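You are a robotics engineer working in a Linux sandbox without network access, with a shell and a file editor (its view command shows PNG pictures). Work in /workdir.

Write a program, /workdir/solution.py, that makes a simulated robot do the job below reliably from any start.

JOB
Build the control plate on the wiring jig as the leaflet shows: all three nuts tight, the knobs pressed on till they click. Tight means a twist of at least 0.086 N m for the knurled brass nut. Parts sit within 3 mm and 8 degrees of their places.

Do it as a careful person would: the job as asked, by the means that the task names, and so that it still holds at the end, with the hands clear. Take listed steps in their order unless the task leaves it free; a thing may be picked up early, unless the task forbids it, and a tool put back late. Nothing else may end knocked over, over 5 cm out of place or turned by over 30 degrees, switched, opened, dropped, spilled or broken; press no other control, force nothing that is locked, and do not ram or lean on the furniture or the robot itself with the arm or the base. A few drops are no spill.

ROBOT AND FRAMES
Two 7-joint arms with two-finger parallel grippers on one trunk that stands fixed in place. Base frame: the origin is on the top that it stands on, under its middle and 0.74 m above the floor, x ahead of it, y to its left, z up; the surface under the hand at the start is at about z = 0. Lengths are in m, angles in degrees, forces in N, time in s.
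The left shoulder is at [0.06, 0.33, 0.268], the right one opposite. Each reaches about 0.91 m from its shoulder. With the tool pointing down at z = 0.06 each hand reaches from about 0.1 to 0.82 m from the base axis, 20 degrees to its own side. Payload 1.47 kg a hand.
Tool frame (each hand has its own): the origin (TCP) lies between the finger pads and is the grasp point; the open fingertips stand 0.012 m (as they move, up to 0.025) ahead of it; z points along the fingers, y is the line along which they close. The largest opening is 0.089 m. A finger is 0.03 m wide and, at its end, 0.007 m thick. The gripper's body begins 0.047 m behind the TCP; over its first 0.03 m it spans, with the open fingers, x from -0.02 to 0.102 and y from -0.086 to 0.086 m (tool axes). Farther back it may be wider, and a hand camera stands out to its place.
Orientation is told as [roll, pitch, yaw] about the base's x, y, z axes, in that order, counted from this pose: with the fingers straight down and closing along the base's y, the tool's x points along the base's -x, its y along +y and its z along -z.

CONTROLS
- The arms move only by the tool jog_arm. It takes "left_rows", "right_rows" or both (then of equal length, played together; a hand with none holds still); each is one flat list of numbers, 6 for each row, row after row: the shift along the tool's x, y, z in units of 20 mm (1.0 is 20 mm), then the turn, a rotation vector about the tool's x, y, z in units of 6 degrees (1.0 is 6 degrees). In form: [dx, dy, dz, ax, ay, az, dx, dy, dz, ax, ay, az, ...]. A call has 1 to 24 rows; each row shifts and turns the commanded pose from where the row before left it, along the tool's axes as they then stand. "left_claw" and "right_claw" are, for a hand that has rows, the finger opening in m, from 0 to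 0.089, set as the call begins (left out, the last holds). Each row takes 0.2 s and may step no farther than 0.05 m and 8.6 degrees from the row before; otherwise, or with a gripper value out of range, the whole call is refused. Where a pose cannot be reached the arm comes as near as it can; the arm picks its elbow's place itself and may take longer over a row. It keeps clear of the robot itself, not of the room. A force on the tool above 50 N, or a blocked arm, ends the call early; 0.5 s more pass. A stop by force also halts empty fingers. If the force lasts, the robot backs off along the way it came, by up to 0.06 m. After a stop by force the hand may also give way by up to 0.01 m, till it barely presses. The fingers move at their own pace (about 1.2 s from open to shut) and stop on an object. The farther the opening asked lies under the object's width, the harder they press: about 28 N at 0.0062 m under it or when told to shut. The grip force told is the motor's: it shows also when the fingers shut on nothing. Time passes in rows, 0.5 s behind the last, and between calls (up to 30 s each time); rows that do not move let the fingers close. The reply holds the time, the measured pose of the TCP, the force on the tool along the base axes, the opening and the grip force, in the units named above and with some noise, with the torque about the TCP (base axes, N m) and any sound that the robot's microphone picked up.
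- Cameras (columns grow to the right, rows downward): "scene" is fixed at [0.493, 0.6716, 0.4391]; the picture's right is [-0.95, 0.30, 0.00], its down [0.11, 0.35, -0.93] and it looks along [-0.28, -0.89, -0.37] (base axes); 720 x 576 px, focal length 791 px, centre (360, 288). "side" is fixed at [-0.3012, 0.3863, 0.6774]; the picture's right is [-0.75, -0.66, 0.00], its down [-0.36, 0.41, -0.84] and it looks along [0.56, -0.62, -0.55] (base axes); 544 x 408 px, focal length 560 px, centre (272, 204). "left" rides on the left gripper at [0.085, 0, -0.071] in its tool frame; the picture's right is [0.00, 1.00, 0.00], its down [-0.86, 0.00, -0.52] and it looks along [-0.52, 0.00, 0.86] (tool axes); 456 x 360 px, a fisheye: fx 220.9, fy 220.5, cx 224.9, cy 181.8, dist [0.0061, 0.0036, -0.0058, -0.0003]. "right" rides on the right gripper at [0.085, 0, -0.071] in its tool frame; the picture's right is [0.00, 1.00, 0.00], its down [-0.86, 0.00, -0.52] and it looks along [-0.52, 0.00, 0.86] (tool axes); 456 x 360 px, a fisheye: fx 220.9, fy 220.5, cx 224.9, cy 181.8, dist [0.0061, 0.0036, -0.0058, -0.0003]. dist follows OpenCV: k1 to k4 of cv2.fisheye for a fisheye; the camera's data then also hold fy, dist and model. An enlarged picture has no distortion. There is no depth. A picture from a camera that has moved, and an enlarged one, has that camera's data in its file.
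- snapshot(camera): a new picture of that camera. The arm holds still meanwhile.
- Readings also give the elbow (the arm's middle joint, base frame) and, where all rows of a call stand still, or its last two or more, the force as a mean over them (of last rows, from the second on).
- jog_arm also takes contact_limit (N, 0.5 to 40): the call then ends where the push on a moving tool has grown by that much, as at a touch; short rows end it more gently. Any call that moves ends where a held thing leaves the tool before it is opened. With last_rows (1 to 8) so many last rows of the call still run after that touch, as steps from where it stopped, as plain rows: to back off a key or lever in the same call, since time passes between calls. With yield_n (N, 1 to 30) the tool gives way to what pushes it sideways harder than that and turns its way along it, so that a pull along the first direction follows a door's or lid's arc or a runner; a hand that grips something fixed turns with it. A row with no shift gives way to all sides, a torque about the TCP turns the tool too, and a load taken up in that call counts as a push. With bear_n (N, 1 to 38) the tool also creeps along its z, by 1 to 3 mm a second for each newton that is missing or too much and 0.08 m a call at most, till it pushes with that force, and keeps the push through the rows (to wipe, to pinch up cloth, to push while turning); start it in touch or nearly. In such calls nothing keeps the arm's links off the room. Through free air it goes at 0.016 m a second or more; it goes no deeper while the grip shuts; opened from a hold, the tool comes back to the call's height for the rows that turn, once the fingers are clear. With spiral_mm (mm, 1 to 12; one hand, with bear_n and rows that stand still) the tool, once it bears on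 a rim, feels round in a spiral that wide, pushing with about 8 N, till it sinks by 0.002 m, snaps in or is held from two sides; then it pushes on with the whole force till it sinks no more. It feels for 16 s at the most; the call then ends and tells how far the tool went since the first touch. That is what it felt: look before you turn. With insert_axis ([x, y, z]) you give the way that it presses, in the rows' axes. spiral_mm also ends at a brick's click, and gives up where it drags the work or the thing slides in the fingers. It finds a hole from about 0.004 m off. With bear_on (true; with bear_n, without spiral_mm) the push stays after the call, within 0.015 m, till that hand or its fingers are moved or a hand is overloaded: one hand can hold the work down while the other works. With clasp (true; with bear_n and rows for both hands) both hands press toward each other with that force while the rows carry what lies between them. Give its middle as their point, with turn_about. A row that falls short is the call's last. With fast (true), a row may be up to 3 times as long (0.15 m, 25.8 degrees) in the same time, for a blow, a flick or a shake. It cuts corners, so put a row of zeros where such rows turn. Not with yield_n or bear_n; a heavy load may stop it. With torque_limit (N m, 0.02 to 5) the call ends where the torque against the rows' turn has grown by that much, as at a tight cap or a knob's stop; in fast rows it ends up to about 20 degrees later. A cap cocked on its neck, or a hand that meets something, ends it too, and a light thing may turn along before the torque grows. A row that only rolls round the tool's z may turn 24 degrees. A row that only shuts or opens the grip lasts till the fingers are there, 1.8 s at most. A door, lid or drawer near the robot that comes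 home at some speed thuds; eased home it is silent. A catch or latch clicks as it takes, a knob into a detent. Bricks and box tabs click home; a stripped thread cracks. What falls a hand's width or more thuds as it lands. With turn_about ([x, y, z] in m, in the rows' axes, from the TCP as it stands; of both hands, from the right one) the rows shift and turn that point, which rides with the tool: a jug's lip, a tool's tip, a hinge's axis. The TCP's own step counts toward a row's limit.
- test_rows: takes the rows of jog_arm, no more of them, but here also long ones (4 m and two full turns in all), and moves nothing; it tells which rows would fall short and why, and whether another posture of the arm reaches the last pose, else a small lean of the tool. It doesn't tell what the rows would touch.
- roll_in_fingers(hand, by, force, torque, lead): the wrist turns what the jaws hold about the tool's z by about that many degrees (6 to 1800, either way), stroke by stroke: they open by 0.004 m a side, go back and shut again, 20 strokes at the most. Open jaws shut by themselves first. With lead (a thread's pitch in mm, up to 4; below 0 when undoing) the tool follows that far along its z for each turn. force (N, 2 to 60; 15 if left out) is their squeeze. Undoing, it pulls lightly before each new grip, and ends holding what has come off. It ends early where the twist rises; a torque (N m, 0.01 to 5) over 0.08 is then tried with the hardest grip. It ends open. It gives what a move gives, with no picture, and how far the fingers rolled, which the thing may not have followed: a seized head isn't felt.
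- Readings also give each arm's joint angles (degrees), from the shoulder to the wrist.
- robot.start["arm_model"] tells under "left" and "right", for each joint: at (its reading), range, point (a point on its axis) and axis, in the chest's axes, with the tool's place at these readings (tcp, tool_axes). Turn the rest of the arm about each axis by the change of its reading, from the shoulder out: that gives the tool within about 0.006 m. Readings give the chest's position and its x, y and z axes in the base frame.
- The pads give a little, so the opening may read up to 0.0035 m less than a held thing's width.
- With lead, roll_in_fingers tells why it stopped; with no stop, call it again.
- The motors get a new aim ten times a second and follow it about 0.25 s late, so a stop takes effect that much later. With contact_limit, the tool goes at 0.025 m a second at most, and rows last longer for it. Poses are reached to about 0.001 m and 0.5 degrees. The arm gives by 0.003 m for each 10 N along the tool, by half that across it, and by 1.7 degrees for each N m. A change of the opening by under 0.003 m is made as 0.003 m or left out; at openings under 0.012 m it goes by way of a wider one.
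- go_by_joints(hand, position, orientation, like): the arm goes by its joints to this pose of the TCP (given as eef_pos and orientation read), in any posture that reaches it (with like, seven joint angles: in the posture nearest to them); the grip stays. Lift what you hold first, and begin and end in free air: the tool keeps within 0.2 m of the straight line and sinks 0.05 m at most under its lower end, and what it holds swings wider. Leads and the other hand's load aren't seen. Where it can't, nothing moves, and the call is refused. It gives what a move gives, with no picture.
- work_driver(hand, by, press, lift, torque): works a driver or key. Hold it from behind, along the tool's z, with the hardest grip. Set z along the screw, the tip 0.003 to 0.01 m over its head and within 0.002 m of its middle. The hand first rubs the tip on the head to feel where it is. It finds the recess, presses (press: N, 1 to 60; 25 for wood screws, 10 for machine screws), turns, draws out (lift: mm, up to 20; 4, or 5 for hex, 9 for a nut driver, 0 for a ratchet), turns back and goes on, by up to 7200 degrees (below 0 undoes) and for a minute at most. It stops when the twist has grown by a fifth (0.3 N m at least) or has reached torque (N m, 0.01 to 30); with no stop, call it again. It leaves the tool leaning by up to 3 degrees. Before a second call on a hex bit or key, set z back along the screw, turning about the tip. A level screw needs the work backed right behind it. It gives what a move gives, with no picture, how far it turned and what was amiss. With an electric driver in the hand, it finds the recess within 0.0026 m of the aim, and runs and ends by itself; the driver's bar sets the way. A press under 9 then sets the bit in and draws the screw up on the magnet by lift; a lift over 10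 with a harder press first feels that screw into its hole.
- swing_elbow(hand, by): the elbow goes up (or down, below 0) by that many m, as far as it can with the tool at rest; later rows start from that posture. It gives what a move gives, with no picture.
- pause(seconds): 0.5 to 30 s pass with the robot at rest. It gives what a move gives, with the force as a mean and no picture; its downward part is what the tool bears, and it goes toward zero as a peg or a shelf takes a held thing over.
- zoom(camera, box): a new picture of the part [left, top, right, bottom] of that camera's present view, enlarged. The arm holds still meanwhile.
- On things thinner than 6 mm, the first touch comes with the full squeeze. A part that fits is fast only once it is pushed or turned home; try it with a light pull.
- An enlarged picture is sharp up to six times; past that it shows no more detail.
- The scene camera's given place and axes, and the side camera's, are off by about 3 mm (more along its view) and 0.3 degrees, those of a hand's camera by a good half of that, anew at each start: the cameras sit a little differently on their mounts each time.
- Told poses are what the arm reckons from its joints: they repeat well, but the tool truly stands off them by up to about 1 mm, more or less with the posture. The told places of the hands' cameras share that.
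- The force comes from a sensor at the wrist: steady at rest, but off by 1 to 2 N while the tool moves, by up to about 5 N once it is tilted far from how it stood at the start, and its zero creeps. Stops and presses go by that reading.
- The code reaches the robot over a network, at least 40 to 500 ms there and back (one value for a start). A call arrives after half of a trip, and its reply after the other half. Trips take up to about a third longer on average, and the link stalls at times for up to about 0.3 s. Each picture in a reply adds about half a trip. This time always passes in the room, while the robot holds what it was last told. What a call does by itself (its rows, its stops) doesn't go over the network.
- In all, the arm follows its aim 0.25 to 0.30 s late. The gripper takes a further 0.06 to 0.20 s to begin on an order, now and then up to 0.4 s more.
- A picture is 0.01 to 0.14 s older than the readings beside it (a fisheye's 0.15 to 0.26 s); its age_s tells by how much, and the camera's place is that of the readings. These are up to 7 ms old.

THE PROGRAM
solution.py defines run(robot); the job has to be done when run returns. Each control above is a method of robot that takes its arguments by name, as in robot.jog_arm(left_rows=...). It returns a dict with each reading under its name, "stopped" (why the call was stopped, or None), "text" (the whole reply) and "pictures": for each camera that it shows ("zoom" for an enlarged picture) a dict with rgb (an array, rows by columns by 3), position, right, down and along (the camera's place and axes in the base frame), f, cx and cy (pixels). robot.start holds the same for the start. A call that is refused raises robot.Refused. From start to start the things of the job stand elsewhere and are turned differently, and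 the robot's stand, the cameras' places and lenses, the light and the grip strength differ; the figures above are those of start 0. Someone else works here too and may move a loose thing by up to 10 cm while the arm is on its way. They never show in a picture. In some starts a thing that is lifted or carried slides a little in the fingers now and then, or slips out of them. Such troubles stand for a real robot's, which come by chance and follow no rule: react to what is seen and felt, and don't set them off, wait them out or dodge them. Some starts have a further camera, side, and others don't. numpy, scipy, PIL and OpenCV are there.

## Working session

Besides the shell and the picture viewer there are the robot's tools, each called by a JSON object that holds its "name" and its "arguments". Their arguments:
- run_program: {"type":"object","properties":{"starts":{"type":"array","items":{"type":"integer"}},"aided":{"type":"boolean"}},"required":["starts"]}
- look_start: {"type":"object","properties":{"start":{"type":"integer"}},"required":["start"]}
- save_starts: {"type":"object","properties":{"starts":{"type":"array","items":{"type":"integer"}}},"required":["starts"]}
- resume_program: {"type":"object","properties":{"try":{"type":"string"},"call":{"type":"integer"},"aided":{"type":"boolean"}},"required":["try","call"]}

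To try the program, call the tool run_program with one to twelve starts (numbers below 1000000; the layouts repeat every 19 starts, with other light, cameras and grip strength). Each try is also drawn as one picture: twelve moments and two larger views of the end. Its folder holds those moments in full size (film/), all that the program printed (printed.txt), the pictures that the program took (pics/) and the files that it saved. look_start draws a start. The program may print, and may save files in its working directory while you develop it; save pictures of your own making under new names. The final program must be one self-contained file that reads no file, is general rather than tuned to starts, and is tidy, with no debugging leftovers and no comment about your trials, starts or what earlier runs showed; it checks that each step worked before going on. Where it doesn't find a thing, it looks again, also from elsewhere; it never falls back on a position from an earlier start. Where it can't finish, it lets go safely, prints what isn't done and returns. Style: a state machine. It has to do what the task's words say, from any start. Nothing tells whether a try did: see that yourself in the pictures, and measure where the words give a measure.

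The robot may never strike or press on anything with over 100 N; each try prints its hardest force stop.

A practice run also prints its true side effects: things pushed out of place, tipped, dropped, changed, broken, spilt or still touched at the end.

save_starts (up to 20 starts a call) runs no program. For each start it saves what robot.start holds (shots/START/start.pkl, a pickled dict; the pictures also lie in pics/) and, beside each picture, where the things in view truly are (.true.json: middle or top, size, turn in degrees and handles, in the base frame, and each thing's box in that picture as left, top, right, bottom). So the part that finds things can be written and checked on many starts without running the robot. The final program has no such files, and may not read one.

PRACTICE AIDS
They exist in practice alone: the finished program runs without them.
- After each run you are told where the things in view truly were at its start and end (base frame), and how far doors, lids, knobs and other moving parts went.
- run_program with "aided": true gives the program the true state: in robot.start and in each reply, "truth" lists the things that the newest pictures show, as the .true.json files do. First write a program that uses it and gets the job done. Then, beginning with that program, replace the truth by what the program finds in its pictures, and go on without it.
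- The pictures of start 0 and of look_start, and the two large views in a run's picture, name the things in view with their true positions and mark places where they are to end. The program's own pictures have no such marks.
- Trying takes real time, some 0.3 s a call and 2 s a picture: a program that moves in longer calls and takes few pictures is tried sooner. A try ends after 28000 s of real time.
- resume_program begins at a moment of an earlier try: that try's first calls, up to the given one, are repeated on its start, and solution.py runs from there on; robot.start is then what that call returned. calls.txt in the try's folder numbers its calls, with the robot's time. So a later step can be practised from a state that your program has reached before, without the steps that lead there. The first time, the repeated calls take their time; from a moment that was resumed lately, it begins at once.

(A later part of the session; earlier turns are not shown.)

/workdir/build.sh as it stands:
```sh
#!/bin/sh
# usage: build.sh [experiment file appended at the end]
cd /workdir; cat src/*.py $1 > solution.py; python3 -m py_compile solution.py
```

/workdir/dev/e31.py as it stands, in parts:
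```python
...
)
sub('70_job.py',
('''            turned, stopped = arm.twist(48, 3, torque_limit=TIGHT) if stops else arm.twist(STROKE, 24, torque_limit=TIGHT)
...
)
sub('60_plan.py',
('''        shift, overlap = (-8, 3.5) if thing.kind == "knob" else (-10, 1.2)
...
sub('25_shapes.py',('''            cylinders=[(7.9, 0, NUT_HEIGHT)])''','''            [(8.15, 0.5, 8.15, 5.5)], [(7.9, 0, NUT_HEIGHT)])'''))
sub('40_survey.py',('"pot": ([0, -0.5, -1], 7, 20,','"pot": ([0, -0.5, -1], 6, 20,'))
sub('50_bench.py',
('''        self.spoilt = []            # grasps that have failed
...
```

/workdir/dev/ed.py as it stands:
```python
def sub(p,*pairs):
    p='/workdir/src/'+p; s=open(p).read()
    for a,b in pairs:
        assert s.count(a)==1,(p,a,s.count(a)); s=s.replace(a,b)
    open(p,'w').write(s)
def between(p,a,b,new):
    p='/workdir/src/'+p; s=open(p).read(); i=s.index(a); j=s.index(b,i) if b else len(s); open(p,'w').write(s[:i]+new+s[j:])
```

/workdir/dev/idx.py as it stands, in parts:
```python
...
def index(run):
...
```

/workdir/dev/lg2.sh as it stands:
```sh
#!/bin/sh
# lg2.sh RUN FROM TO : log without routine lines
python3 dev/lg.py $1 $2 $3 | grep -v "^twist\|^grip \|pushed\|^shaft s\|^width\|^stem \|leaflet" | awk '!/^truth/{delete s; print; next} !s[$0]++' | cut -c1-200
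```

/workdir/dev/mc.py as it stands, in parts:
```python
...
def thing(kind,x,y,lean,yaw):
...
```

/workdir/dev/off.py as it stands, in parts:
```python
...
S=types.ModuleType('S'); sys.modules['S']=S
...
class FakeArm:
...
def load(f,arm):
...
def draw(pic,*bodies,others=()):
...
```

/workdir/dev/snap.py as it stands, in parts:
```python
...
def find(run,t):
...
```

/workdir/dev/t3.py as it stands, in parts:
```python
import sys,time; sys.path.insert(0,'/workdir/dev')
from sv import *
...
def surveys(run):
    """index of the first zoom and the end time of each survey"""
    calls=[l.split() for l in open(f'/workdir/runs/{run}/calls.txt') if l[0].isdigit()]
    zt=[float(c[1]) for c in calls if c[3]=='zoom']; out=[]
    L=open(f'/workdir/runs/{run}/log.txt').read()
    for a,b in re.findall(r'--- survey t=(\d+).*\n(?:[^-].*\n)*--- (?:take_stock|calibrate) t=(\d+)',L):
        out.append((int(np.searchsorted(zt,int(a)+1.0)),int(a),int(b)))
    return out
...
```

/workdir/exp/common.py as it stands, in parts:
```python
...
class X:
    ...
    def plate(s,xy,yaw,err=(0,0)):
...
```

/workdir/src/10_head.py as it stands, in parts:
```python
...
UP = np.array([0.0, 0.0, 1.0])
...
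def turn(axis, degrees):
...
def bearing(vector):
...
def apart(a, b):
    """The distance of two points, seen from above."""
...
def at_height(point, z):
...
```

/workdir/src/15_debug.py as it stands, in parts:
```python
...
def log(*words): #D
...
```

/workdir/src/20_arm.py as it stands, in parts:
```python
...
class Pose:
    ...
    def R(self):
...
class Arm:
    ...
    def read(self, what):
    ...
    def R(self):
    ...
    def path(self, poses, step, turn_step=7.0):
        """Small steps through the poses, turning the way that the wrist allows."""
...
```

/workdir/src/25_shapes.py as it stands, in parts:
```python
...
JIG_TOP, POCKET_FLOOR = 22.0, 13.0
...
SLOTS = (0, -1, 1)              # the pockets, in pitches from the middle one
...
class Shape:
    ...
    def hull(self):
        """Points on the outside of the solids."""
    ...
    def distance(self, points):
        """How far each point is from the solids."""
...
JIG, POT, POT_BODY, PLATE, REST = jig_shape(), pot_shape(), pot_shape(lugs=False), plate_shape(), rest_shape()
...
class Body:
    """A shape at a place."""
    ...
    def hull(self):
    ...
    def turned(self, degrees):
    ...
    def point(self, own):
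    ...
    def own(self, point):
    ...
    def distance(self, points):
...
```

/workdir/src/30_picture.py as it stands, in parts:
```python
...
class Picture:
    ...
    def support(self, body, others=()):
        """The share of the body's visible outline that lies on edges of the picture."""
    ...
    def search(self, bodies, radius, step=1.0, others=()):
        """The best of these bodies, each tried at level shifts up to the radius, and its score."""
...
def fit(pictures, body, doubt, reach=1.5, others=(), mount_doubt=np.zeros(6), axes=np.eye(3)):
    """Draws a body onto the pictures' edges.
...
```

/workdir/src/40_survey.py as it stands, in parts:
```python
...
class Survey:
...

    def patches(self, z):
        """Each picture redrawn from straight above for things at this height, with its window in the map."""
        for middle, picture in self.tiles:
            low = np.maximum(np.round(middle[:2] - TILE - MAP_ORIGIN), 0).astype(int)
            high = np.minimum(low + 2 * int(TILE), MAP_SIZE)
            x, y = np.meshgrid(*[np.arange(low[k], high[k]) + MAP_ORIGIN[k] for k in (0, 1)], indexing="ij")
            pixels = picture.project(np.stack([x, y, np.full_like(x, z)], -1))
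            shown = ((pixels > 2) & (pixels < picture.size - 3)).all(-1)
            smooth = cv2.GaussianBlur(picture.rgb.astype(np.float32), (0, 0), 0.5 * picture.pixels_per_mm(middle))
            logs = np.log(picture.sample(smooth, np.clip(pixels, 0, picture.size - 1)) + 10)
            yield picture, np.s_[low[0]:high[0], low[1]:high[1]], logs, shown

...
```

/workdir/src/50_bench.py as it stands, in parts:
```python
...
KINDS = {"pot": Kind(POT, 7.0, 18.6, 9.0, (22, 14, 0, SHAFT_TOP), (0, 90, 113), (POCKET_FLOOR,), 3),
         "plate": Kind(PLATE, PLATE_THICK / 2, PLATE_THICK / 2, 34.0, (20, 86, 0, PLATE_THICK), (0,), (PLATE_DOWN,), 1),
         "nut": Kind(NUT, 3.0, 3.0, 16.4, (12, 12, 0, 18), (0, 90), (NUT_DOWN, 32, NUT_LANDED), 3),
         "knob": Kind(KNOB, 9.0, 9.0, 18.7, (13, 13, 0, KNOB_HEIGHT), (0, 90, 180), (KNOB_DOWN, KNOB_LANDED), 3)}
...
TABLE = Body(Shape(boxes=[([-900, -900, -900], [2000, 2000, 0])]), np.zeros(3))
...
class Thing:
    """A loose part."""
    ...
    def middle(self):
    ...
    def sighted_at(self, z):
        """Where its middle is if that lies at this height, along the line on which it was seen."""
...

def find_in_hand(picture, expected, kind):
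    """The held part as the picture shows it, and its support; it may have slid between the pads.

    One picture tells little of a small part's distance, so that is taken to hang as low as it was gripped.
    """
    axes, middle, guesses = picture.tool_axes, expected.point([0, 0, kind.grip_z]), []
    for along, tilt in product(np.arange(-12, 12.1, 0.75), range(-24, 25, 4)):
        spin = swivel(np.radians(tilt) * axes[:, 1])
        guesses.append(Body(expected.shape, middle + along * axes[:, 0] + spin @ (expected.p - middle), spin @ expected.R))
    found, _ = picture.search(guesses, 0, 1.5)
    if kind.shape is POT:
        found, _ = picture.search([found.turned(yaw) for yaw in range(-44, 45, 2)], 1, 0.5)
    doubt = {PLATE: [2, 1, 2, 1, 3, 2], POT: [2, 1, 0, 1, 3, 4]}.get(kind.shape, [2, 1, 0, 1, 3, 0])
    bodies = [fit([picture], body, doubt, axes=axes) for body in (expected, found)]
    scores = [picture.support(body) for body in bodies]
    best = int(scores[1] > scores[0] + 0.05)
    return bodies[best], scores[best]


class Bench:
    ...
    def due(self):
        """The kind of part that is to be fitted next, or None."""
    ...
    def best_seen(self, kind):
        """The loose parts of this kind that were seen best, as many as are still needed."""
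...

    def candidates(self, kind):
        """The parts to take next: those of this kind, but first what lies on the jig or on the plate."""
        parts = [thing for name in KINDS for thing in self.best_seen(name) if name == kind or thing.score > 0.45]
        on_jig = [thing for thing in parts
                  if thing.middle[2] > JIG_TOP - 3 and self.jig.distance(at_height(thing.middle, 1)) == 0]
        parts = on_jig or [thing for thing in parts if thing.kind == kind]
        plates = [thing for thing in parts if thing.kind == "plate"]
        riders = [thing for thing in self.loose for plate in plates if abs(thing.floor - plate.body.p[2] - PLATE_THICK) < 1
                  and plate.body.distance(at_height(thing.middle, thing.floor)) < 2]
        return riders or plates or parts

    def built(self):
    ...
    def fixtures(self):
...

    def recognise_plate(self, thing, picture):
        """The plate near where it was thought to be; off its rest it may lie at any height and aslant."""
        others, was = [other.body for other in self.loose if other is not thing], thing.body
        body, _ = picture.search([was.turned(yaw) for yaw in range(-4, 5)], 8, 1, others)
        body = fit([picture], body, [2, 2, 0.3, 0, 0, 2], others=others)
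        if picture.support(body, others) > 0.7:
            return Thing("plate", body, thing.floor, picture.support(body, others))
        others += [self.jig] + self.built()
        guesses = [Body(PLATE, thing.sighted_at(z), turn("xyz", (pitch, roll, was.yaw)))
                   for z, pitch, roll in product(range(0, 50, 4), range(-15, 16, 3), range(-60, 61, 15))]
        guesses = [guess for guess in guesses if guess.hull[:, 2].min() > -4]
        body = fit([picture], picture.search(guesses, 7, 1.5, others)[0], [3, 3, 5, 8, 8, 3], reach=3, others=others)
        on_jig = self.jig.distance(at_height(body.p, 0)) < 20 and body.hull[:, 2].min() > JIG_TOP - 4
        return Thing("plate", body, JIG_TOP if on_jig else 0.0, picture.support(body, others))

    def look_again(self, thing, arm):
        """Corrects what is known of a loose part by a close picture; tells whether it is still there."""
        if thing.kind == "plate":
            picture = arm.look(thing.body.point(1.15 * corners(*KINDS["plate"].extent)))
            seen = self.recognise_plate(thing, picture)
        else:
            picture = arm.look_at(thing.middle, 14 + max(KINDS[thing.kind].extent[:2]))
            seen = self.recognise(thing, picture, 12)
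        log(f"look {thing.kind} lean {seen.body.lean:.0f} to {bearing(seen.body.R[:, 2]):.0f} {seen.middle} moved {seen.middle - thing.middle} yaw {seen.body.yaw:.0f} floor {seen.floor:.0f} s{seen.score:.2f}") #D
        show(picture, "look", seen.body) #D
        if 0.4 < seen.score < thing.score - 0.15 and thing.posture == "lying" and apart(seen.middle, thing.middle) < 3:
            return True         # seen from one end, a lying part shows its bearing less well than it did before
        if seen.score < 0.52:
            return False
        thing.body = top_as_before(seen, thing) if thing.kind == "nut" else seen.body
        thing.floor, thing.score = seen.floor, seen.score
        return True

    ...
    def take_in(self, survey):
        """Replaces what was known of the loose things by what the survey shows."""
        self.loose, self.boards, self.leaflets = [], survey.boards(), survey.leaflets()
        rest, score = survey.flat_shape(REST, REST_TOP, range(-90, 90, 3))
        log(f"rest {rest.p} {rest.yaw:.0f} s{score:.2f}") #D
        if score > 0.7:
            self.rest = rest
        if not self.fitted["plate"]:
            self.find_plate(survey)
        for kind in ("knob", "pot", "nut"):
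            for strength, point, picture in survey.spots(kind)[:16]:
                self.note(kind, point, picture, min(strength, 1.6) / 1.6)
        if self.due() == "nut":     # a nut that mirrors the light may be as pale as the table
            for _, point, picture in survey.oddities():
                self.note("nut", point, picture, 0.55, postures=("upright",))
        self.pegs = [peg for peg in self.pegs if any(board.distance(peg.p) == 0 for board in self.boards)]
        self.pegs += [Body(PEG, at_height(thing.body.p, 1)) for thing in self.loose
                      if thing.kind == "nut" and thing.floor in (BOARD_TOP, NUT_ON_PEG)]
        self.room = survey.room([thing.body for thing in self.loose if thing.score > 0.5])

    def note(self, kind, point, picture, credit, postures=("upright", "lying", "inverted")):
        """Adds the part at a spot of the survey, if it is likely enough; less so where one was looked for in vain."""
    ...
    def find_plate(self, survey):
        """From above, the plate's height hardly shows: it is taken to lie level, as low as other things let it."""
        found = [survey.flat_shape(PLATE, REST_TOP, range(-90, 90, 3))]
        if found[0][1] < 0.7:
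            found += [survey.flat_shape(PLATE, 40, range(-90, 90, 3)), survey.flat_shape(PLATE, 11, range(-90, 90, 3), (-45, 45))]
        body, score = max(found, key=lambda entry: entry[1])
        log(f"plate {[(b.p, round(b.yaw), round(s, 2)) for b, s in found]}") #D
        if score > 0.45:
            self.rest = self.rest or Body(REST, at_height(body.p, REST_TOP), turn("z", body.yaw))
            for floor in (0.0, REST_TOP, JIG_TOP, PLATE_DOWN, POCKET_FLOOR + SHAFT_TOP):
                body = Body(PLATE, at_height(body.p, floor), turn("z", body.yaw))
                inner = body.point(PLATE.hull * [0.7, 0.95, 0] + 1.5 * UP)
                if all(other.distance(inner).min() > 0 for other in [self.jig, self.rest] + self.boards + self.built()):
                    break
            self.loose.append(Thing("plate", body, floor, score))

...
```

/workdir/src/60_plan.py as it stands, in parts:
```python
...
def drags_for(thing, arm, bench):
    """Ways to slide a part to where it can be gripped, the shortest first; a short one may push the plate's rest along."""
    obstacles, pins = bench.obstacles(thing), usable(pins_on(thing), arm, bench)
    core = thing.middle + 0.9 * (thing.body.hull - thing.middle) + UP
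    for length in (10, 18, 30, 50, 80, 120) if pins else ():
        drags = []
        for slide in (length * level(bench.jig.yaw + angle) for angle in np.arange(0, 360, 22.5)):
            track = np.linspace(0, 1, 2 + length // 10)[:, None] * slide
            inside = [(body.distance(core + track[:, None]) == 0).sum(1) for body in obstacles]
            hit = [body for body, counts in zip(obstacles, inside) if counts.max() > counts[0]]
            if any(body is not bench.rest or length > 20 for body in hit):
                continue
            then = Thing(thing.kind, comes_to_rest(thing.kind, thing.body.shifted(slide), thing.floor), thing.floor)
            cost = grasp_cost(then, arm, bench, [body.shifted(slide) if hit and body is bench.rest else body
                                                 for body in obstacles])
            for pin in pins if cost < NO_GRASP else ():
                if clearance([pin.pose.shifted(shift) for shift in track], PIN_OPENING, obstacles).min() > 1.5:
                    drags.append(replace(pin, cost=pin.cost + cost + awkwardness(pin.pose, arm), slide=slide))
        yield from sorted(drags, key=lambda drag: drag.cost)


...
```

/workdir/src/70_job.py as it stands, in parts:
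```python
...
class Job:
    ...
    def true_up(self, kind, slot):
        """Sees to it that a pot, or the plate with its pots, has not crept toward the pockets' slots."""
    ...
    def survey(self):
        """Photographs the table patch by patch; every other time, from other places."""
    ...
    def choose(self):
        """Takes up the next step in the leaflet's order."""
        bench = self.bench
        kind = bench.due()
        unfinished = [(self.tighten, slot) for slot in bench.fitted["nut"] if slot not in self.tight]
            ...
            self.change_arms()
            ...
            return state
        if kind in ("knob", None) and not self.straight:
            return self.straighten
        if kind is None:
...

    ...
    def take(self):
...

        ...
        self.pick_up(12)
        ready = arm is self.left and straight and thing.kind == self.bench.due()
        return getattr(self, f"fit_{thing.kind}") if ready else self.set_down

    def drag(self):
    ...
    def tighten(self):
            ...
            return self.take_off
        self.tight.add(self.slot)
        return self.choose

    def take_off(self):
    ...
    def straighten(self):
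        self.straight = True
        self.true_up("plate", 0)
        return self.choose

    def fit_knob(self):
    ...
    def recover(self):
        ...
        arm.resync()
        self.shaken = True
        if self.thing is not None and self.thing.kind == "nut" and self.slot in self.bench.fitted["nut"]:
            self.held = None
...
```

View /workdir/view/m1.png

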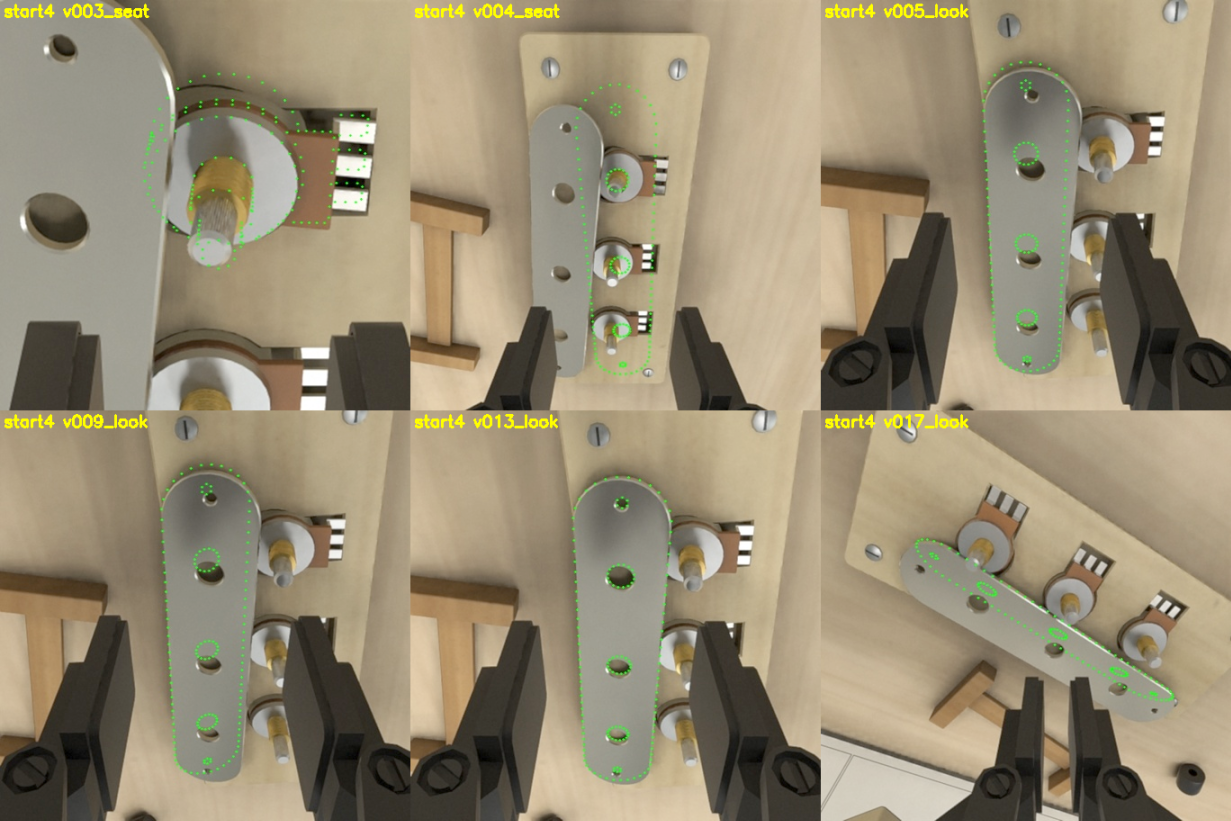

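```bash
cd /workdir && python3 - <<'E'
import sys; sys.path.insert(0,'dev')
from ed import *
sub('50_bench.py',
('''def find_in_hand(''','''def plate_has_room(plate, others):
    """Whether the plate can lie like this without passing through the table or through other things."""
    inner = plate.point(PLATE.hull * [0.7, 0.95, 0] + 1.5 * UP)
    return inner[:, 2].min() > -2 and all(other.distance(inner).min() > 0 for other in others)


def find_in_hand('''),
('''                inner = body.point(PLATE.hull * [0.7, 0.95, 0] + 1.5 * UP)
                if all(other.distance(inner).min() > 0 for other in [self.jig, self.rest] + self.boards + self.built()):
''','''                if plate_has_room(body, self.fixtures() + self.built()):
'''),
('''        if self.due() == "nut":     # a nut''','''        for slot in set(SLOTS) - set(self.fitted["pot"]):       # a pot in a pocket may be half covered
            pocket = self.pocket(slot, JIG_TOP)
            self.note("pot", pocket, survey.picture_of(pocket), 0.6, postures=("upright",))
        if self.due() == "nut":     # a nut'''),
)
between('50_bench.py','''    def candidates(self, kind):''','''        plates = [thing for thing in parts if''','''    def on_jig(self):
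        """The loose parts that lie on the jig."""
        parts = [thing for kind in KINDS for thing in self.best_seen(kind) if thing.score > 0.45 or kind == self.due()]
        return [thing for thing in parts
                if thing.middle[2] > JIG_TOP - 3 and self.jig.distance(at_height(thing.middle, 1)) == 0]

    def candidates(self, kind):
        """The parts to take next: those of this kind, but first what lies on the jig or on the plate."""
        parts = self.on_jig() or self.best_seen(kind)
''')
between('50_bench.py','''    def recognise_plate(self''','''    def look_again(''','''    def recognise_plate(self, thing, picture):
        """The plate near where it was thought to be; off its rest it may lie at any height and aslant."""
        others, was = [other.body for other in self.loose if other is not thing], thing.body
        body, _ = picture.search([was.turned(yaw) for yaw in range(-4, 5)], 8, 1, others)
        bodies = [fit([picture], body, [2, 2, 0.3, 0, 0, 2], others=others)]
        if picture.support(bodies[0], others) < 0.75:
            solids = self.fixtures() + self.built()
            for z in range(0, 50, 4):
                guesses = [Body(PLATE, thing.sighted_at(z), turn("xyz", (pitch, roll, was.yaw)))
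                           for pitch, roll in product(range(-15, 16, 3), range(-60, 61, 15))]
                body, _ = picture.search(guesses, 9, 1.5, others)
                body = fit([picture], body, [3, 3, 3, 6, 6, 3], reach=3, others=others)
                if plate_has_room(body, solids):
                    bodies.append(body)
        body = max(bodies, key=lambda body: picture.support(body, others))
        on_jig = self.jig.distance(at_height(body.p, 1)) < 20 and body.hull[:, 2].min() > JIG_TOP - 4
        floor = thing.floor if body is bodies[0] else JIG_TOP if on_jig else 0.0
        return Thing("plate", body, floor, picture.support(body, others))

''')
sub('40_survey.py',
('''    def patches(self, z):''','''    def picture_of(self, point):
        return min(self.tiles, key=lambda tile: apart(tile[0], point))[1]

    def patches(self, z):'''))
sub('60_plan.py',
('''            if any(body is not bench.rest or length > 20 for body in hit):
                continue
''','''            under = at_height(thing.middle + slide, thing.floor - 2)
            falls = all(body.distance(under) > 0 for body in bench.fixtures() + [TABLE])
            if falls or any(body is not bench.rest or length > 20 for body in hit):
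                continue
'''))
sub('70_job.py',
('''        if kind in ("knob", None) and not self.straight:
''','''        if kind in ("plate", "knob", None) and not self.straight and not bench.on_jig():
'''),
('''        ready = arm is self.left and straight and thing.kind == self.bench.due()
''','''        ready = arm is self.left and straight and thing.kind == self.bench.due()
        ready &= self.straight or thing.kind != "plate"
'''),
('''        self.straight = True
        self.true_up("plate", 0)
        return self.choose
''','''        """Sets the pots right before the plate goes on, and the plate before and after the knobs."""
        kind = "plate" if self.bench.fitted["plate"] else "pot"
        for slot in list(self.bench.fitted[kind]):
            self.true_up(kind, slot)
        self.straight = True
        return self.choose
'''),
('''        self.tight.add(self.slot)
''','''        self.tight.add(self.slot)
        self.straight = False
'''),
('''        self.shaken = True
''','''        self.shaken, self.straight = True, False
'''),
)
E
cat > dev/t7.py <<'E'
"""t7.py RUN TIME overlay_id... : recognise_plate on look pictures"""
import sys,time,os,subprocess; sys.path.insert(0,'/workdir/dev')
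from t3 import *
S.log=lambda *a:None
run=sys.argv[1]; job,_=snap.load(vars(S),None,snap.find(run,float(sys.argv[2]))); b=job.bench
print(open('/workdir/dev/idx.py').read())
E
cat dev/idx.py dev/raw.py; ls runs/036_start4/pics | head -5; ls runs/036_start4/pics | wc -l
```

```text
"""Maps overlays to the zoom pictures they were drawn on, and to their log lines."""
import glob,cv2,numpy as np,re,os,pickle
def index(run):
    d=f'/workdir/runs/{run}'; c=d+'/idx.pkl'
    if os.path.exists(c): return pickle.load(open(c,'rb'))
    Z=sorted(glob.glob(d+'/pics/*_zoom.png')); small=np.array([cv2.resize(cv2.imread(z),(32,32),interpolation=cv2.INTER_AREA).astype(float) for z in Z])
    L=open(d+'/log.txt').read().splitlines(); out={}
    for f in sorted(glob.glob(d+'/v*.jpg')):
        n=int(os.path.basename(f)[1:4]); s=cv2.resize(cv2.imread(f),(32,32),interpolation=cv2.INTER_AREA).astype(float)
        k=np.median(abs(small-s).reshape(len(Z),-1),1)+0.2*np.mean(abs(small-s).reshape(len(Z),-1),1)
        i=[j for j,l in enumerate(L) if f'[v{n:03d}]' in l][0]
        out[n]=(Z[int(k.argmin())],L[i-1].strip())
    jig=[l for l in L if l.startswith('jig ')][-1]
    g=re.findall(r'\[([^\]]*)\]',jig); mount=np.r_[np.fromstring(g[2],sep=' '),np.radians(np.fromstring(g[3],sep=' '))]
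    r=dict(views=out,mount=mount,jig=np.fromstring(g[0],sep=' '),jigyaw=float(re.search(r'\] (-?[\d.]+) s',jig)[1]))
    pickle.dump(r,open(c,'wb')); return r
"""raw.py RUN:overlay ... : raw zoom pictures behind the overlays, centre-cropped and brightened"""
import sys; sys.path.insert(0,'/workdir/dev')
from idx import *
ims=[]; cols=3; crop=0; gamma=0.55
for a in sys.argv[1:]:
    if a.startswith('-c'): cols=int(a[2:]); continue
    if a.startswith('-k'): crop=int(a[2:]); continue
    if a.startswith('-g'): gamma=float(a[2:]); continue
    r,n=a.split(':'); z,_=index(r)['views'][int(n)]; im=cv2.imread(z)
    if crop: im=im[crop:-crop,crop:-crop]
    im=cv2.resize(im,(440,440),interpolation=cv2.INTER_CUBIC); im=np.clip(255*(im/255.)**gamma,0,255).astype(np.uint8)
    cv2.putText(im,a,(4,18),0,.6,(0,0,255),2); ims.append(im)
while len(ims)%cols: ims.append(ims[0]*0)
cv2.imwrite('/workdir/view/m1.png',np.vstack([np.hstack(ims[i:i+cols]) for i in range(0,len(ims),cols)]))
442_zoom.json
442_zoom.png
446_zoom.json
446_zoom.png
451_zoom.json
138
```

```bash
cd /workdir && python3 - <<'E'
s=open('dev/idx.py').read()
s=s.replace("""    jig=[l for l in L if l.startswith('jig ')][-1]
""","""    if not any(l.startswith('jig ') for l in L): return dict(views=out)
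    jig=[l for l in L if l.startswith('jig ')][-1]
""")
open('dev/idx.py','w').write(s)
E
cat > dev/t7.py <<'E'
"""t7.py RUN... : recognise_plate on all look pictures of the plate"""
import sys,time,os,re; sys.path.insert(0,'/workdir/dev')
from t3 import *
import idx
S.log=lambda *a:None
ims=[]
for run in sys.argv[1:]:
    run,*only=run.split(':'); V=idx.index(run)['views']; t=0; T={}
    for l in open(f'/workdir/runs/{run}/log.txt'):
        if l.startswith('--- approach'): t=float(l.split('t=')[1].split()[0])
        m=re.search(r'\[v(\d+)\]',l)
        if m: T[int(m[1])]=t
    for n,(z,line) in V.items():
        if not line.startswith('look plate') or only and str(n) not in only: continue
        job,_=snap.load(vars(S),None,snap.find(run,T[n])); b=job.bench
        th=[x for x in b.loose if x.kind=='plate'][0]; pic=load(z,FakeArm(44,job.left.mount)); t0=time.time()
        seen=b.recognise_plate(th,pic)
        print(run,n,seen.middle,'lean',round(seen.body.lean),'to',round(S.bearing(seen.body.R[:,2])),'floor',seen.floor,round(seen.score,2),f'{time.time()-t0:.1f}s')
        im=draw(pic,seen.body); cv2.putText(im,f'{run} {n}',(4,18),0,.6,(0,0,255),2); ims.append(cv2.resize(im,(380,380)))
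while len(ims)%4: ims.append(ims[0]*0)
cv2.imwrite('/workdir/view/m1.png',np.vstack([np.hstack(ims[i:i+4]) for i in range(0,len(ims),4)]))
E
grep -c "look plate" runs/030_start[34]/log.txt; grep -A1 "look plate" runs/030_start[34]/log.txt | cut -c1-150 | head -24; python3 dev/t7.py 036_start4 030_start4 030_start3
```

```text
runs/030_start3/log.txt:9
runs/030_start4/log.txt:1
runs/030_start3/log.txt:look plate upright [410.  -25.3  15.2] moved [-0.8  0.1 -0. ] yaw 23 floor 14.1 s0.89
runs/030_start3/log.txt-      [v026]
--
runs/030_start3/log.txt:look plate upright [378.1 -37.9  17.7] moved [-1.1 -0.3  2.4] yaw 13 floor 0.0 s0.80
runs/030_start3/log.txt-      [v031]
--
runs/030_start3/log.txt:look plate upright [378.  -38.7  18.2] moved [-0.3 -0.4  2.9] yaw 13 floor 0.0 s0.80
runs/030_start3/log.txt-      [v033]
--
runs/030_start3/log.txt:look plate upright [378.2 -38.6  18.1] moved [-0.2 -0.3  2.9] yaw 13 floor 0.0 s0.80
runs/030_start3/log.txt-      [v035]
--
runs/030_start3/log.txt:look plate upright [378.6 -39.2  17.2] moved [-0.1 -1.3  1.9] yaw 13 floor 0.0 s0.79
runs/030_start3/log.txt-      [v037]
--
runs/030_start3/log.txt:look plate upright [378.3 -38.2  17.3] moved [-0.1 -0.3  2.1] yaw 13 floor 0.0 s0.82
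runs/030_start3/log.txt-      [v039]
--
runs/030_start3/log.txt:look plate upright [379.5 -39.1  17.9] moved [ 0.1 -1.1  2.7] yaw 13 floor 0.0 s0.81
runs/030_start3/log.txt-      [v041]
--
runs/030_start3/log.txt:look plate upright [379.7 -38.2  17.4] moved [ 0.  -0.3  2.2] yaw 13 floor 0.0 s0.80
runs/030_start3/log.txt-      [v043]
--
036_start4 5 [332.81 -63.63  25.96] lean 12 to 0 floor 22.0 0.78 2.4s
036_start4 9 [332.65 -63.65  25.81] lean 12 to 0 floor 22.0 0.77 2.5s
036_start4 13 [332.65 -63.79  25.91] lean 10 to 1 floor 22.0 0.78 2.3s
036_start4 17 [342.61 -66.32  32.54] lean 59 to -5 floor 0.0 0.85 2.2s
030_start4 22 [416.4  -38.31  15.2 ] lean 0 to 0 floor 14.1 0.8 0.1s
030_start3 26 [410.04 -25.32  15.23] lean 0 to 0 floor 14.1 0.89 0.1s
030_start3 31 [378.09 -37.92  17.71] lean 12 to 12 floor 0.0 0.8 2.2s
030_start3 33 [378.04 -38.73  18.18] lean 13 to 12 floor 0.0 0.8 2.2s
030_start3 35 [378.25 -38.73  18.75] lean 13 to 13 floor 0.0 0.8 2.1s
030_start3 37 [378.78 -39.45  17.92] lean 12 to 13 floor 0.0 0.8 2.1s
030_start3 39 [378.44 -38.55  18.22] lean 12 to 15 floor 0.0 0.82 2.2s
030_start3 41 [379.49 -39.11  17.94] lean 12 to 11 floor 0.0 0.81 2.2s
030_start3 43 [379.86 -38.33  18.  ] lean 12 to 11 floor 0.0 0.81 2.2s
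030_start3 45 [387.3  -36.74  15.25] lean 0 to 0 floor 14.1 0.85 0.1s
```

View /workdir/view/m1.png

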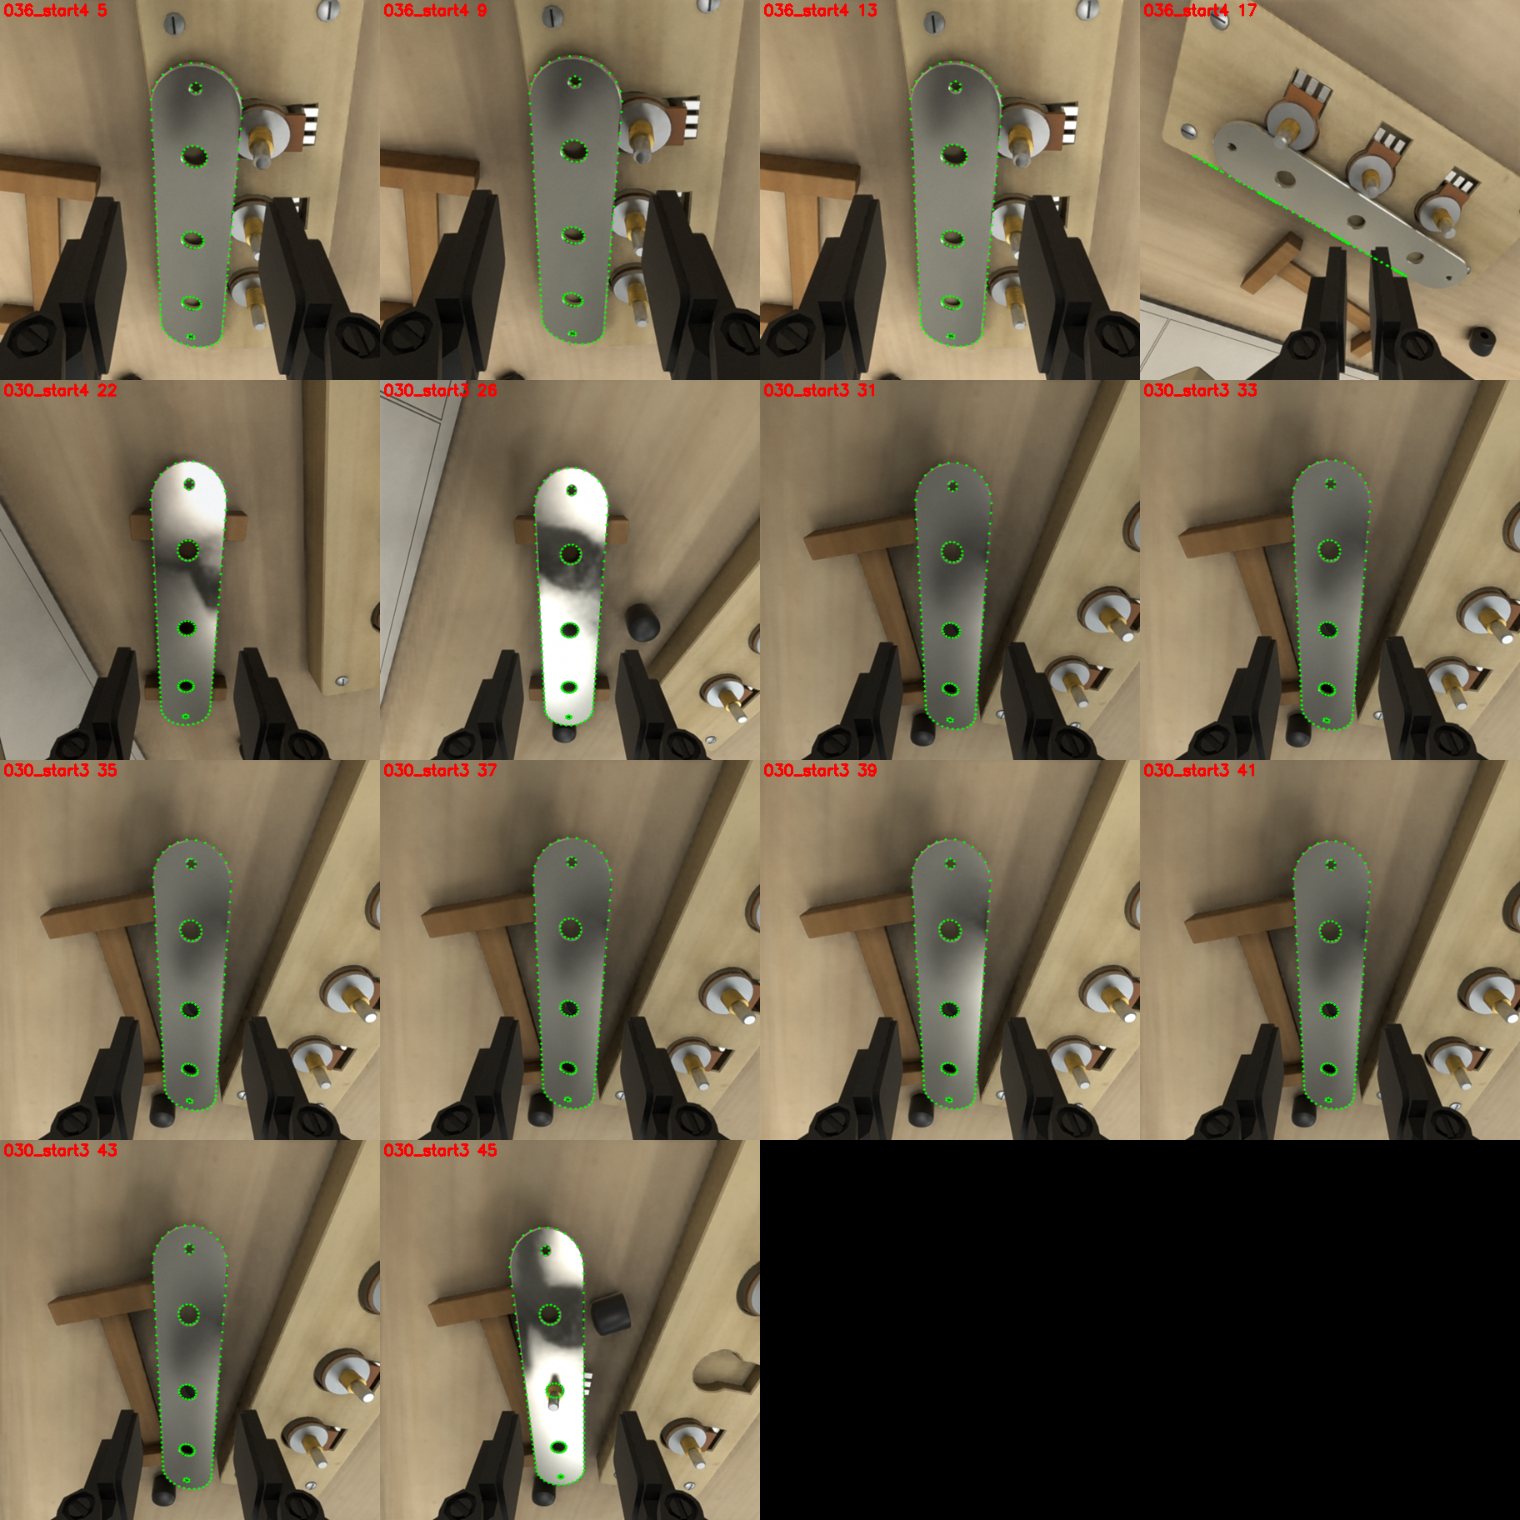

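```bash
cd /workdir && python3 - <<'E'
import sys; sys.path.insert(0,'dev')
from ed import *
sub('50_bench.py',
('''                body, _ = picture.search(guesses, 9, 1.5, others)
                body = fit([picture], body, [3, 3, 3, 6, 6, 3], reach=3, others=others)
''','''                facing = [guess for guess in guesses if guess.own(picture.eye)[2] > np.linalg.norm(guess.p - picture.eye) / 2]
                body = fit([picture], picture.search(facing, 9, 1.5, others)[0], [3, 3, 3, 6, 6, 3], reach=3, others=others)
'''))
E
python3 dev/t7.py 036_start4; python3 dev/rm.py 030_start2:94:3 030_start4:475:1:4 030_start4:723 030_start13:434:2 030_start14:473:1 030_start18:382:1 030_start7:454:2 030_start16:1490:2
```

```text
036_start4 5 [332.81 -63.63  25.96] lean 12 to 0 floor 22.0 0.78 1.8s
036_start4 9 [332.65 -63.65  25.81] lean 12 to 0 floor 22.0 0.77 1.8s
036_start4 13 [332.65 -63.79  25.91] lean 10 to 1 floor 22.0 0.78 1.7s
036_start4 17 [332.77 -63.02  24.88] lean 8 to 1 floor 22.0 0.75 1.8s
030_start2 94.2 call 75
030_start4 475.5 call 394
030_start4 723.6 call 617
030_start13 434.2 call 285
030_start14 473.8 call 404
030_start18 382.5 call 340
030_start7 454.8 call 371
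030_start16 1485.1 call 1074
```

{"name": "resume_program", "arguments": {"try": "030_start4", "call": 394}}

```text
start 4: the program ran to its end; ended at 845 s after 299 calls; force stops 0; side effects: none; picture: runs/037_start4/film.png
truly, at the start (base frame, m): control pot middle [0.268, 0.165, 0.017], turned -82.0 degrees; control pot middle [0.172, -0.018, 0.017], turned 83.0 degrees; control pot middle [0.248, -0.062, 0.017], turned 180.0 degrees; control plate middle [0.416, -0.038, 0.015], turned -104.0 degrees; knurled brass nut middle [0.281, -0.227, 0.024], turned 60.0 degrees; black dome knob middle [0.348, -0.315, 0.023], turned -63.0 degrees; knurled brass nut middle [0.324, -0.253, 0.024], turned 60.0 degrees; black dome knob middle [0.392, 0.097, 0.009], turned -61.0 degrees; knurled brass nut middle [0.368, -0.278, 0.024], turned 60.0 degrees; black dome knob middle [0.465, -0.33, 0.009], turned -113.0 degrees; control plate leaflet middle [0.584, -0.088, 0.133], turned -89.0 degrees; plate rest middle [0.416, -0.038, 0.007], turned -104.0 degrees; pole piece middle [0.394, 0.296, 0.021], turned -90.0 degrees; knob board middle [0.31, -0.277, 0.013], turned -120.0 degrees; pole piece middle [0.362, 0.296, 0.021], turned -90.0 degrees; pole piece middle [0.33, 0.296, 0.021], turned -90.0 degrees
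truly, at the end (base frame, m): control pot middle [0.3, -0.115, 0.03], turned -91.0 degrees; control pot middle [0.3, -0.025, 0.03], turned -92.0 degrees; control pot middle [0.3, -0.07, 0.03], turned -92.0 degrees; control plate middle [0.305, -0.071, 0.028], turned -90.0 degrees; knurled brass nut middle [0.281, -0.227, 0.024], turned 60.0 degrees; black dome knob middle [0.348, -0.315, 0.023], turned -63.0 degrees; knurled brass nut middle [0.324, -0.253, 0.024], turned 60.0 degrees; black dome knob middle [0.392, 0.097, 0.009], turned -61.0 degrees; knurled brass nut middle [0.368, -0.278, 0.024], turned 60.0 degrees; black dome knob middle [0.465, -0.33, 0.009], turned -113.0 degrees; plate rest middle [0.416, -0.038, 0.007], turned -104.0 degrees; control plate leaflet middle [0.584, -0.088, 0.133], turned -89.0 degrees; knob board middle [0.31, -0.277, 0.013], turned -120.0 degrees; pole piece middle [0.298, 0.296, 0.021], turned -90.0 degrees; pole piece middle [0.266, 0.296, 0.021], turned -90.0 degrees; pole piece middle [0.33, 0.296, 0.021], turned -90.0 degrees
Not done: 3 nuts not tight; 3 knobs not clicked
```

{"name": "resume_program", "arguments": {"try": "030_start2", "call": 75}}

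```text
start 2: the program ran to its end; ended at 444 s after 279 calls; force stops 0; side effects: none; picture: runs/038_start2/film.png
truly, at the start (base frame, m): control pot middle [0.189, 0.064, 0.017], turned 96.0 degrees; control pot middle [0.28, 0.113, 0.017], turned -38.0 degrees; control pot middle [0.351, 0.098, 0.017], turned 17.0 degrees; control plate middle [0.401, -0.08, 0.015], turned -97.0 degrees; knurled brass nut middle [0.21, -0.218, 0.024], turned 62.0 degrees; black dome knob middle [0.415, -0.391, 0.009], turned 142.0 degrees; knurled brass nut middle [0.254, -0.242, 0.024], turned 62.0 degrees; black dome knob middle [0.168, -0.081, 0.009], turned -66.0 degrees; knurled brass nut middle [0.297, -0.266, 0.024], turned 62.0 degrees; black dome knob middle [0.422, 0.011, 0.009], turned 149.0 degrees; control plate leaflet middle [0.583, -0.059, 0.133], turned -91.0 degrees; plate rest middle [0.401, -0.08, 0.007], turned -97.0 degrees; pole piece middle [0.394, 0.296, 0.021], turned -90.0 degrees; pole piece middle [0.362, 0.296, 0.021], turned -90.0 degrees; knob board middle [0.24, -0.267, 0.013], turned -118.0 degrees; pole piece middle [0.33, 0.296, 0.021], turned -90.0 degrees
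truly, at the end (base frame, m): control pot middle [0.299, -0.025, 0.03], turned -90.0 degrees; control pot middle [0.299, -0.07, 0.03], turned -90.0 degrees; control pot middle [0.402, 0.117, 0.009], turned 47.0 degrees; control plate middle [0.401, -0.081, 0.015], turned -98.0 degrees; knurled brass nut middle [0.21, -0.218, 0.024], turned 62.0 degrees; black dome knob middle [0.415, -0.391, 0.009], turned 142.0 degrees; knurled brass nut middle [0.254, -0.242, 0.024], turned 62.0 degrees; black dome knob middle [0.168, -0.081, 0.009], turned -66.0 degrees; knurled brass nut middle [0.297, -0.266, 0.024], turned 62.0 degrees; black dome knob middle [0.422, 0.011, 0.009], turned 149.0 degrees; plate rest middle [0.401, -0.08, 0.007], turned -97.0 degrees; knob board middle [0.24, -0.267, 0.013], turned -118.0 degrees; control plate leaflet middle [0.583, -0.059, 0.133], turned -91.0 degrees
Trouble in approach: the pot is not at [362. -22.  21.]
Trouble in approach: the pot is not at [400. 120.  13.]
Trouble in approach: the pot is not at [400. 120.  13.]
Not done: 1 pots not in the jig; 1 plate not on the pots; 3 nuts not tight; 3 knobs not clicked
```

```bash
cd /workdir && cat > dev/lg3.sh <<'E'
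#!/bin/sh
# lg3.sh RUN [FROM TO] : only the unusual lines
sh dev/lg2.sh $1 ${2:-0} ${3:-99999} | grep -v "^boards\|^nut up\|^knob up\|posture \|^seated?\|^lowered\|rest \[\|^plate \[" | sed 's/\(open [0-9]*\)\.[0-9]*/\1/; s/ slide None//' | cut -c1-150
E
for R in $(ls runs | tail -2); do echo "=== $R"; sh dev/lg3.sh $R | head -70; done
```

```text
=== 037_start4
<recover 476> seated? pot 0 off [-0. 0.5 -0.1] lean 0.2 yaw -0.5 s0.79 [v001]
plate upright 0 [334.7 -63.8 23.1] yaw -5 floor 22 s0.88
knob lying 89 [390.6 95.9 9.4] yaw -151 floor 0 s0.72
pot upright 0 [302.9 -117.1 29.] yaw 176 floor 22 s0.41
<approach 533> grasp left plate [334.7 -63.8 49.7] yaw 30 tilt 0.0 open 10 cost 7.3 slide [7.1 -7.1 0.]
look plate lean 9 to 0 [332.4 -63.1 25.2] moved [-2.2 0.7 2.] yaw -6 floor 22 s0.83 [v005]
grasp left plate [332.4 -63.1 54.4] yaw 30 tilt 0.0 open 10 cost 6.9 slide [10. -0. 0.]
<drag 547> pinned off [0.5 -1.2 0.5]
pressing [0.2 0.9 4.]
dragged [10. -1.1 -1.6] [-0.4 0.2 -0.2]
<recover 559> seated? pot 0 off [0.6 -0.2 -0.] lean 0.3 yaw -0.4 s0.76 [v006]
plate upright 0 [339.5 -61.5 23.1] yaw -3 floor 22 s0.92
knob lying 90 [391.2 94.9 9.3] yaw -152 floor 0 s0.73
<approach 614> grasp left plate [339.5 -61.5 49.7] yaw 30 tilt 0.0 open 10 cost 7.8 slide [3.8 -9.2 0.]
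look plate lean 0 to 0 [339.1 -62.5 23.1] moved [-0.4 -1. -0.] yaw -3 floor 22 s0.81 [v009]
grasp left plate [339.1 -62.5 49.7] yaw 30 tilt 0.0 open 10 cost 7.6 slide [3.8 -9.2 0.]
<drag 627> pinned off [0.2 -0.5 0.]
pressing [-1.7 1.4 4.3]
dragged [3.9 -8.7 0.1] [-1.5 1.9 4.7]
<recover 636> seated? pot 0 off [0.8 -0.2 -0.] lean 0.2 yaw -0.4 s0.81 [v010]
plate upright 0 [343.6 -69.6 23.1] yaw -2 floor 22 s0.94
knob lying 90 [390.8 94.8 9.3] yaw -151 floor 0 s0.77
pot upright 20 [352.4 0.7 10.7] yaw -170 floor 0 s0.40
<straighten 699> seated? pot 0 off [0.6 -0.7 0.] lean 0.1 yaw 0.0 s0.74 [v014]
<approach 719> grasp left plate [344.4 -49.6 48.1] yaw 88 tilt 0 open 39 cost 8.4
look plate lean 0 to 0 [342.2 -69.2 23.1] moved [-1.4 0.4 -0.] yaw -3 floor 22 s0.89 [v017]
grasp left plate [343.2 -49.3 48.1] yaw 87 tilt 0 open 39 cost 9.1
<take 725> at grasp off [0.3 0.1 -1.7]
<fit_plate 736> held [19.8 0.2 25.1] moved [-0.2 0.2 0.3] lean 0.3 yaw -0.1 s0.77 [v018]
spiral to 26.4 off [-1.8 -0.1] None
<retire 842>
=== 038_start2
<recover 94> seated? pot 0 off [-1.7 -0.6 0.] lean 0.6 yaw -1.4 s0.33 [v001]
plate upright 0 [400. -80.6 15.2] yaw -8 floor 14 s0.91
knob lying 89 [421.8 12.2 9.5] yaw -30 floor 0 s0.79
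knob lying 88 [168.6 -81.5 9.6] yaw -91 floor 0 s0.67
pot upright 0 [183.6 63.5 7.] yaw 7 floor 0 s0.72
pot upright 0 [282.2 116.7 7.] yaw -128 floor 0 s0.76
pot lying 116 [365. -22. 12.6] yaw -177 floor 0 s0.62
<approach 145> grasp left pot [282.2 116.7 38.9] yaw 45 tilt 0 open 19 cost 0.1
look pot lean 0 to 0 [282.3 116.9 7.] moved [0.1 0.2 -0.] yaw -129 floor 0 s0.82 [v004]
grasp left pot [282.3 116.9 38.9] yaw 45 tilt 0 open 19 cost 0.1
<take 166> at grasp off [0.5 -0.4 0.2]
<fit_pot 177> held [-0.4 -0.5 39.1] moved [-0.5 -0.5 -0.] lean 1.0 yaw -179.5 s0.78 [v005]
<approach 195> grasp left pot [183.6 63.5 38.9] yaw 180 tilt 0 open 19 cost 0.5
look pot lean 0 to 0 [182.7 63.9 7.] moved [-0.9 0.4 -0.] yaw 7 floor 0 s0.80 [v007]
grasp left pot [182.7 63.9 38.9] yaw 180 tilt 0 open 19 cost 0.1
<take 204> at grasp off [0. -0.6 -0.1]
<fit_pot 216> held [1.4 -0.3 38.8] moved [1.6 -0.3 0.] lean 1.8 yaw -179.3 s0.81 [v008]
<approach 238> grasp left pot [364.9 -21.8 29.8] yaw 4 tilt 0 open 36 cost 19.0
look pot lean 134 to 47 [362. -21.7 20.5] moved [-3. 0.2 7.9] yaw -133 floor 0 s0.82 [v010]
grasp left pot [362. -22.5 37.4] yaw 182 tilt 0 open 43 cost 23.5
look pot lean 89 to 31 [358.5 -21.5 12.3] moved [-3.5 0.2 -8.2] yaw -45 floor 0 s0.42 [v011]
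TROUBLE in approach: the pot is not at [362. -22. 21.]
<recover 254> seated? pot 0 off [-1.4 0. -0.] lean 0.2 yaw 0.0 s0.84 [v012]
plate upright 0 [399.7 -80.5 15.2] yaw -7 floor 14 s0.92
knob lying 88 [413.5 -391.3 9.5] yaw -162 floor 0 s0.72
knob lying 85 [421.1 11.9 10.1] yaw -30 floor 0 s0.81
pot lying 116 [365.3 -22.8 12.5] yaw -176 floor 0 s0.32
<approach 307> grasp left pot [365.3 -23.1 29.7] yaw 182 tilt 0 open 38 cost 20.0
look pot lean 135 to 50 [363.2 -21.3 20.5] moved [-2. 1.5 7.9] yaw -155 floor 0 s0.87 [v015]
grasp left pot [363.2 -20.4 37.6] yaw 185 tilt 0 open 39 cost 21.4
<take 329> at grasp off [-1. 0.3 -0.8]
<set_down 341> set down at [396.1 123.6 25.6] lean 135 touch True
<approach 352> grasp left pot [417.4 102.1 28.7] yaw 135 tilt 0 open 19 cost 0.1
look pot lean 94 to -43 [398.1 119.5 11.6] moved [-1.5 -0.5 -1.3] yaw 44 floor 0 s0.42 [v016]
TROUBLE in approach: the pot is not at [400. 120. 13.]
<recover 357> seated? pot 0 off [-1.2 0.6 -0.] lean 0.6 yaw -0.2 s0.83 [v017]
plate upright 0 [400. -80.7 15.2] yaw -8 floor 14 s0.91
knob lying 89 [413.8 -391.6 9.4] yaw -164 floor 0 s0.69
knob lying 89 [421.7 12. 9.5] yaw -31 floor 0 s0.75
pot lying 115 [400.4 119.6 12.7] yaw 137 floor 0 s0.23
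<approach 410> grasp left pot [419.1 102.4 28.1] yaw 137 tilt 0 open 19 cost 0.3
look pot lean 90 to -44 [399.5 119. 12.] moved [-1. -0.6 -0.6] yaw -134 floor 0 s0.40 [v020]
TROUBLE in approach: the pot is not at [400. 120. 13.]
<recover 429> seated? pot 0 off [-0.8 0.8 -0.] lean 0.4 yaw -0.5 s0.85 [v021]
<survey 441> <give_up 441>
```

```bash
cd /workdir && python3 dev/vv.py 038_start2 10 11 15 16 20 -c3 -s0.9
```

```text
(no output)
```

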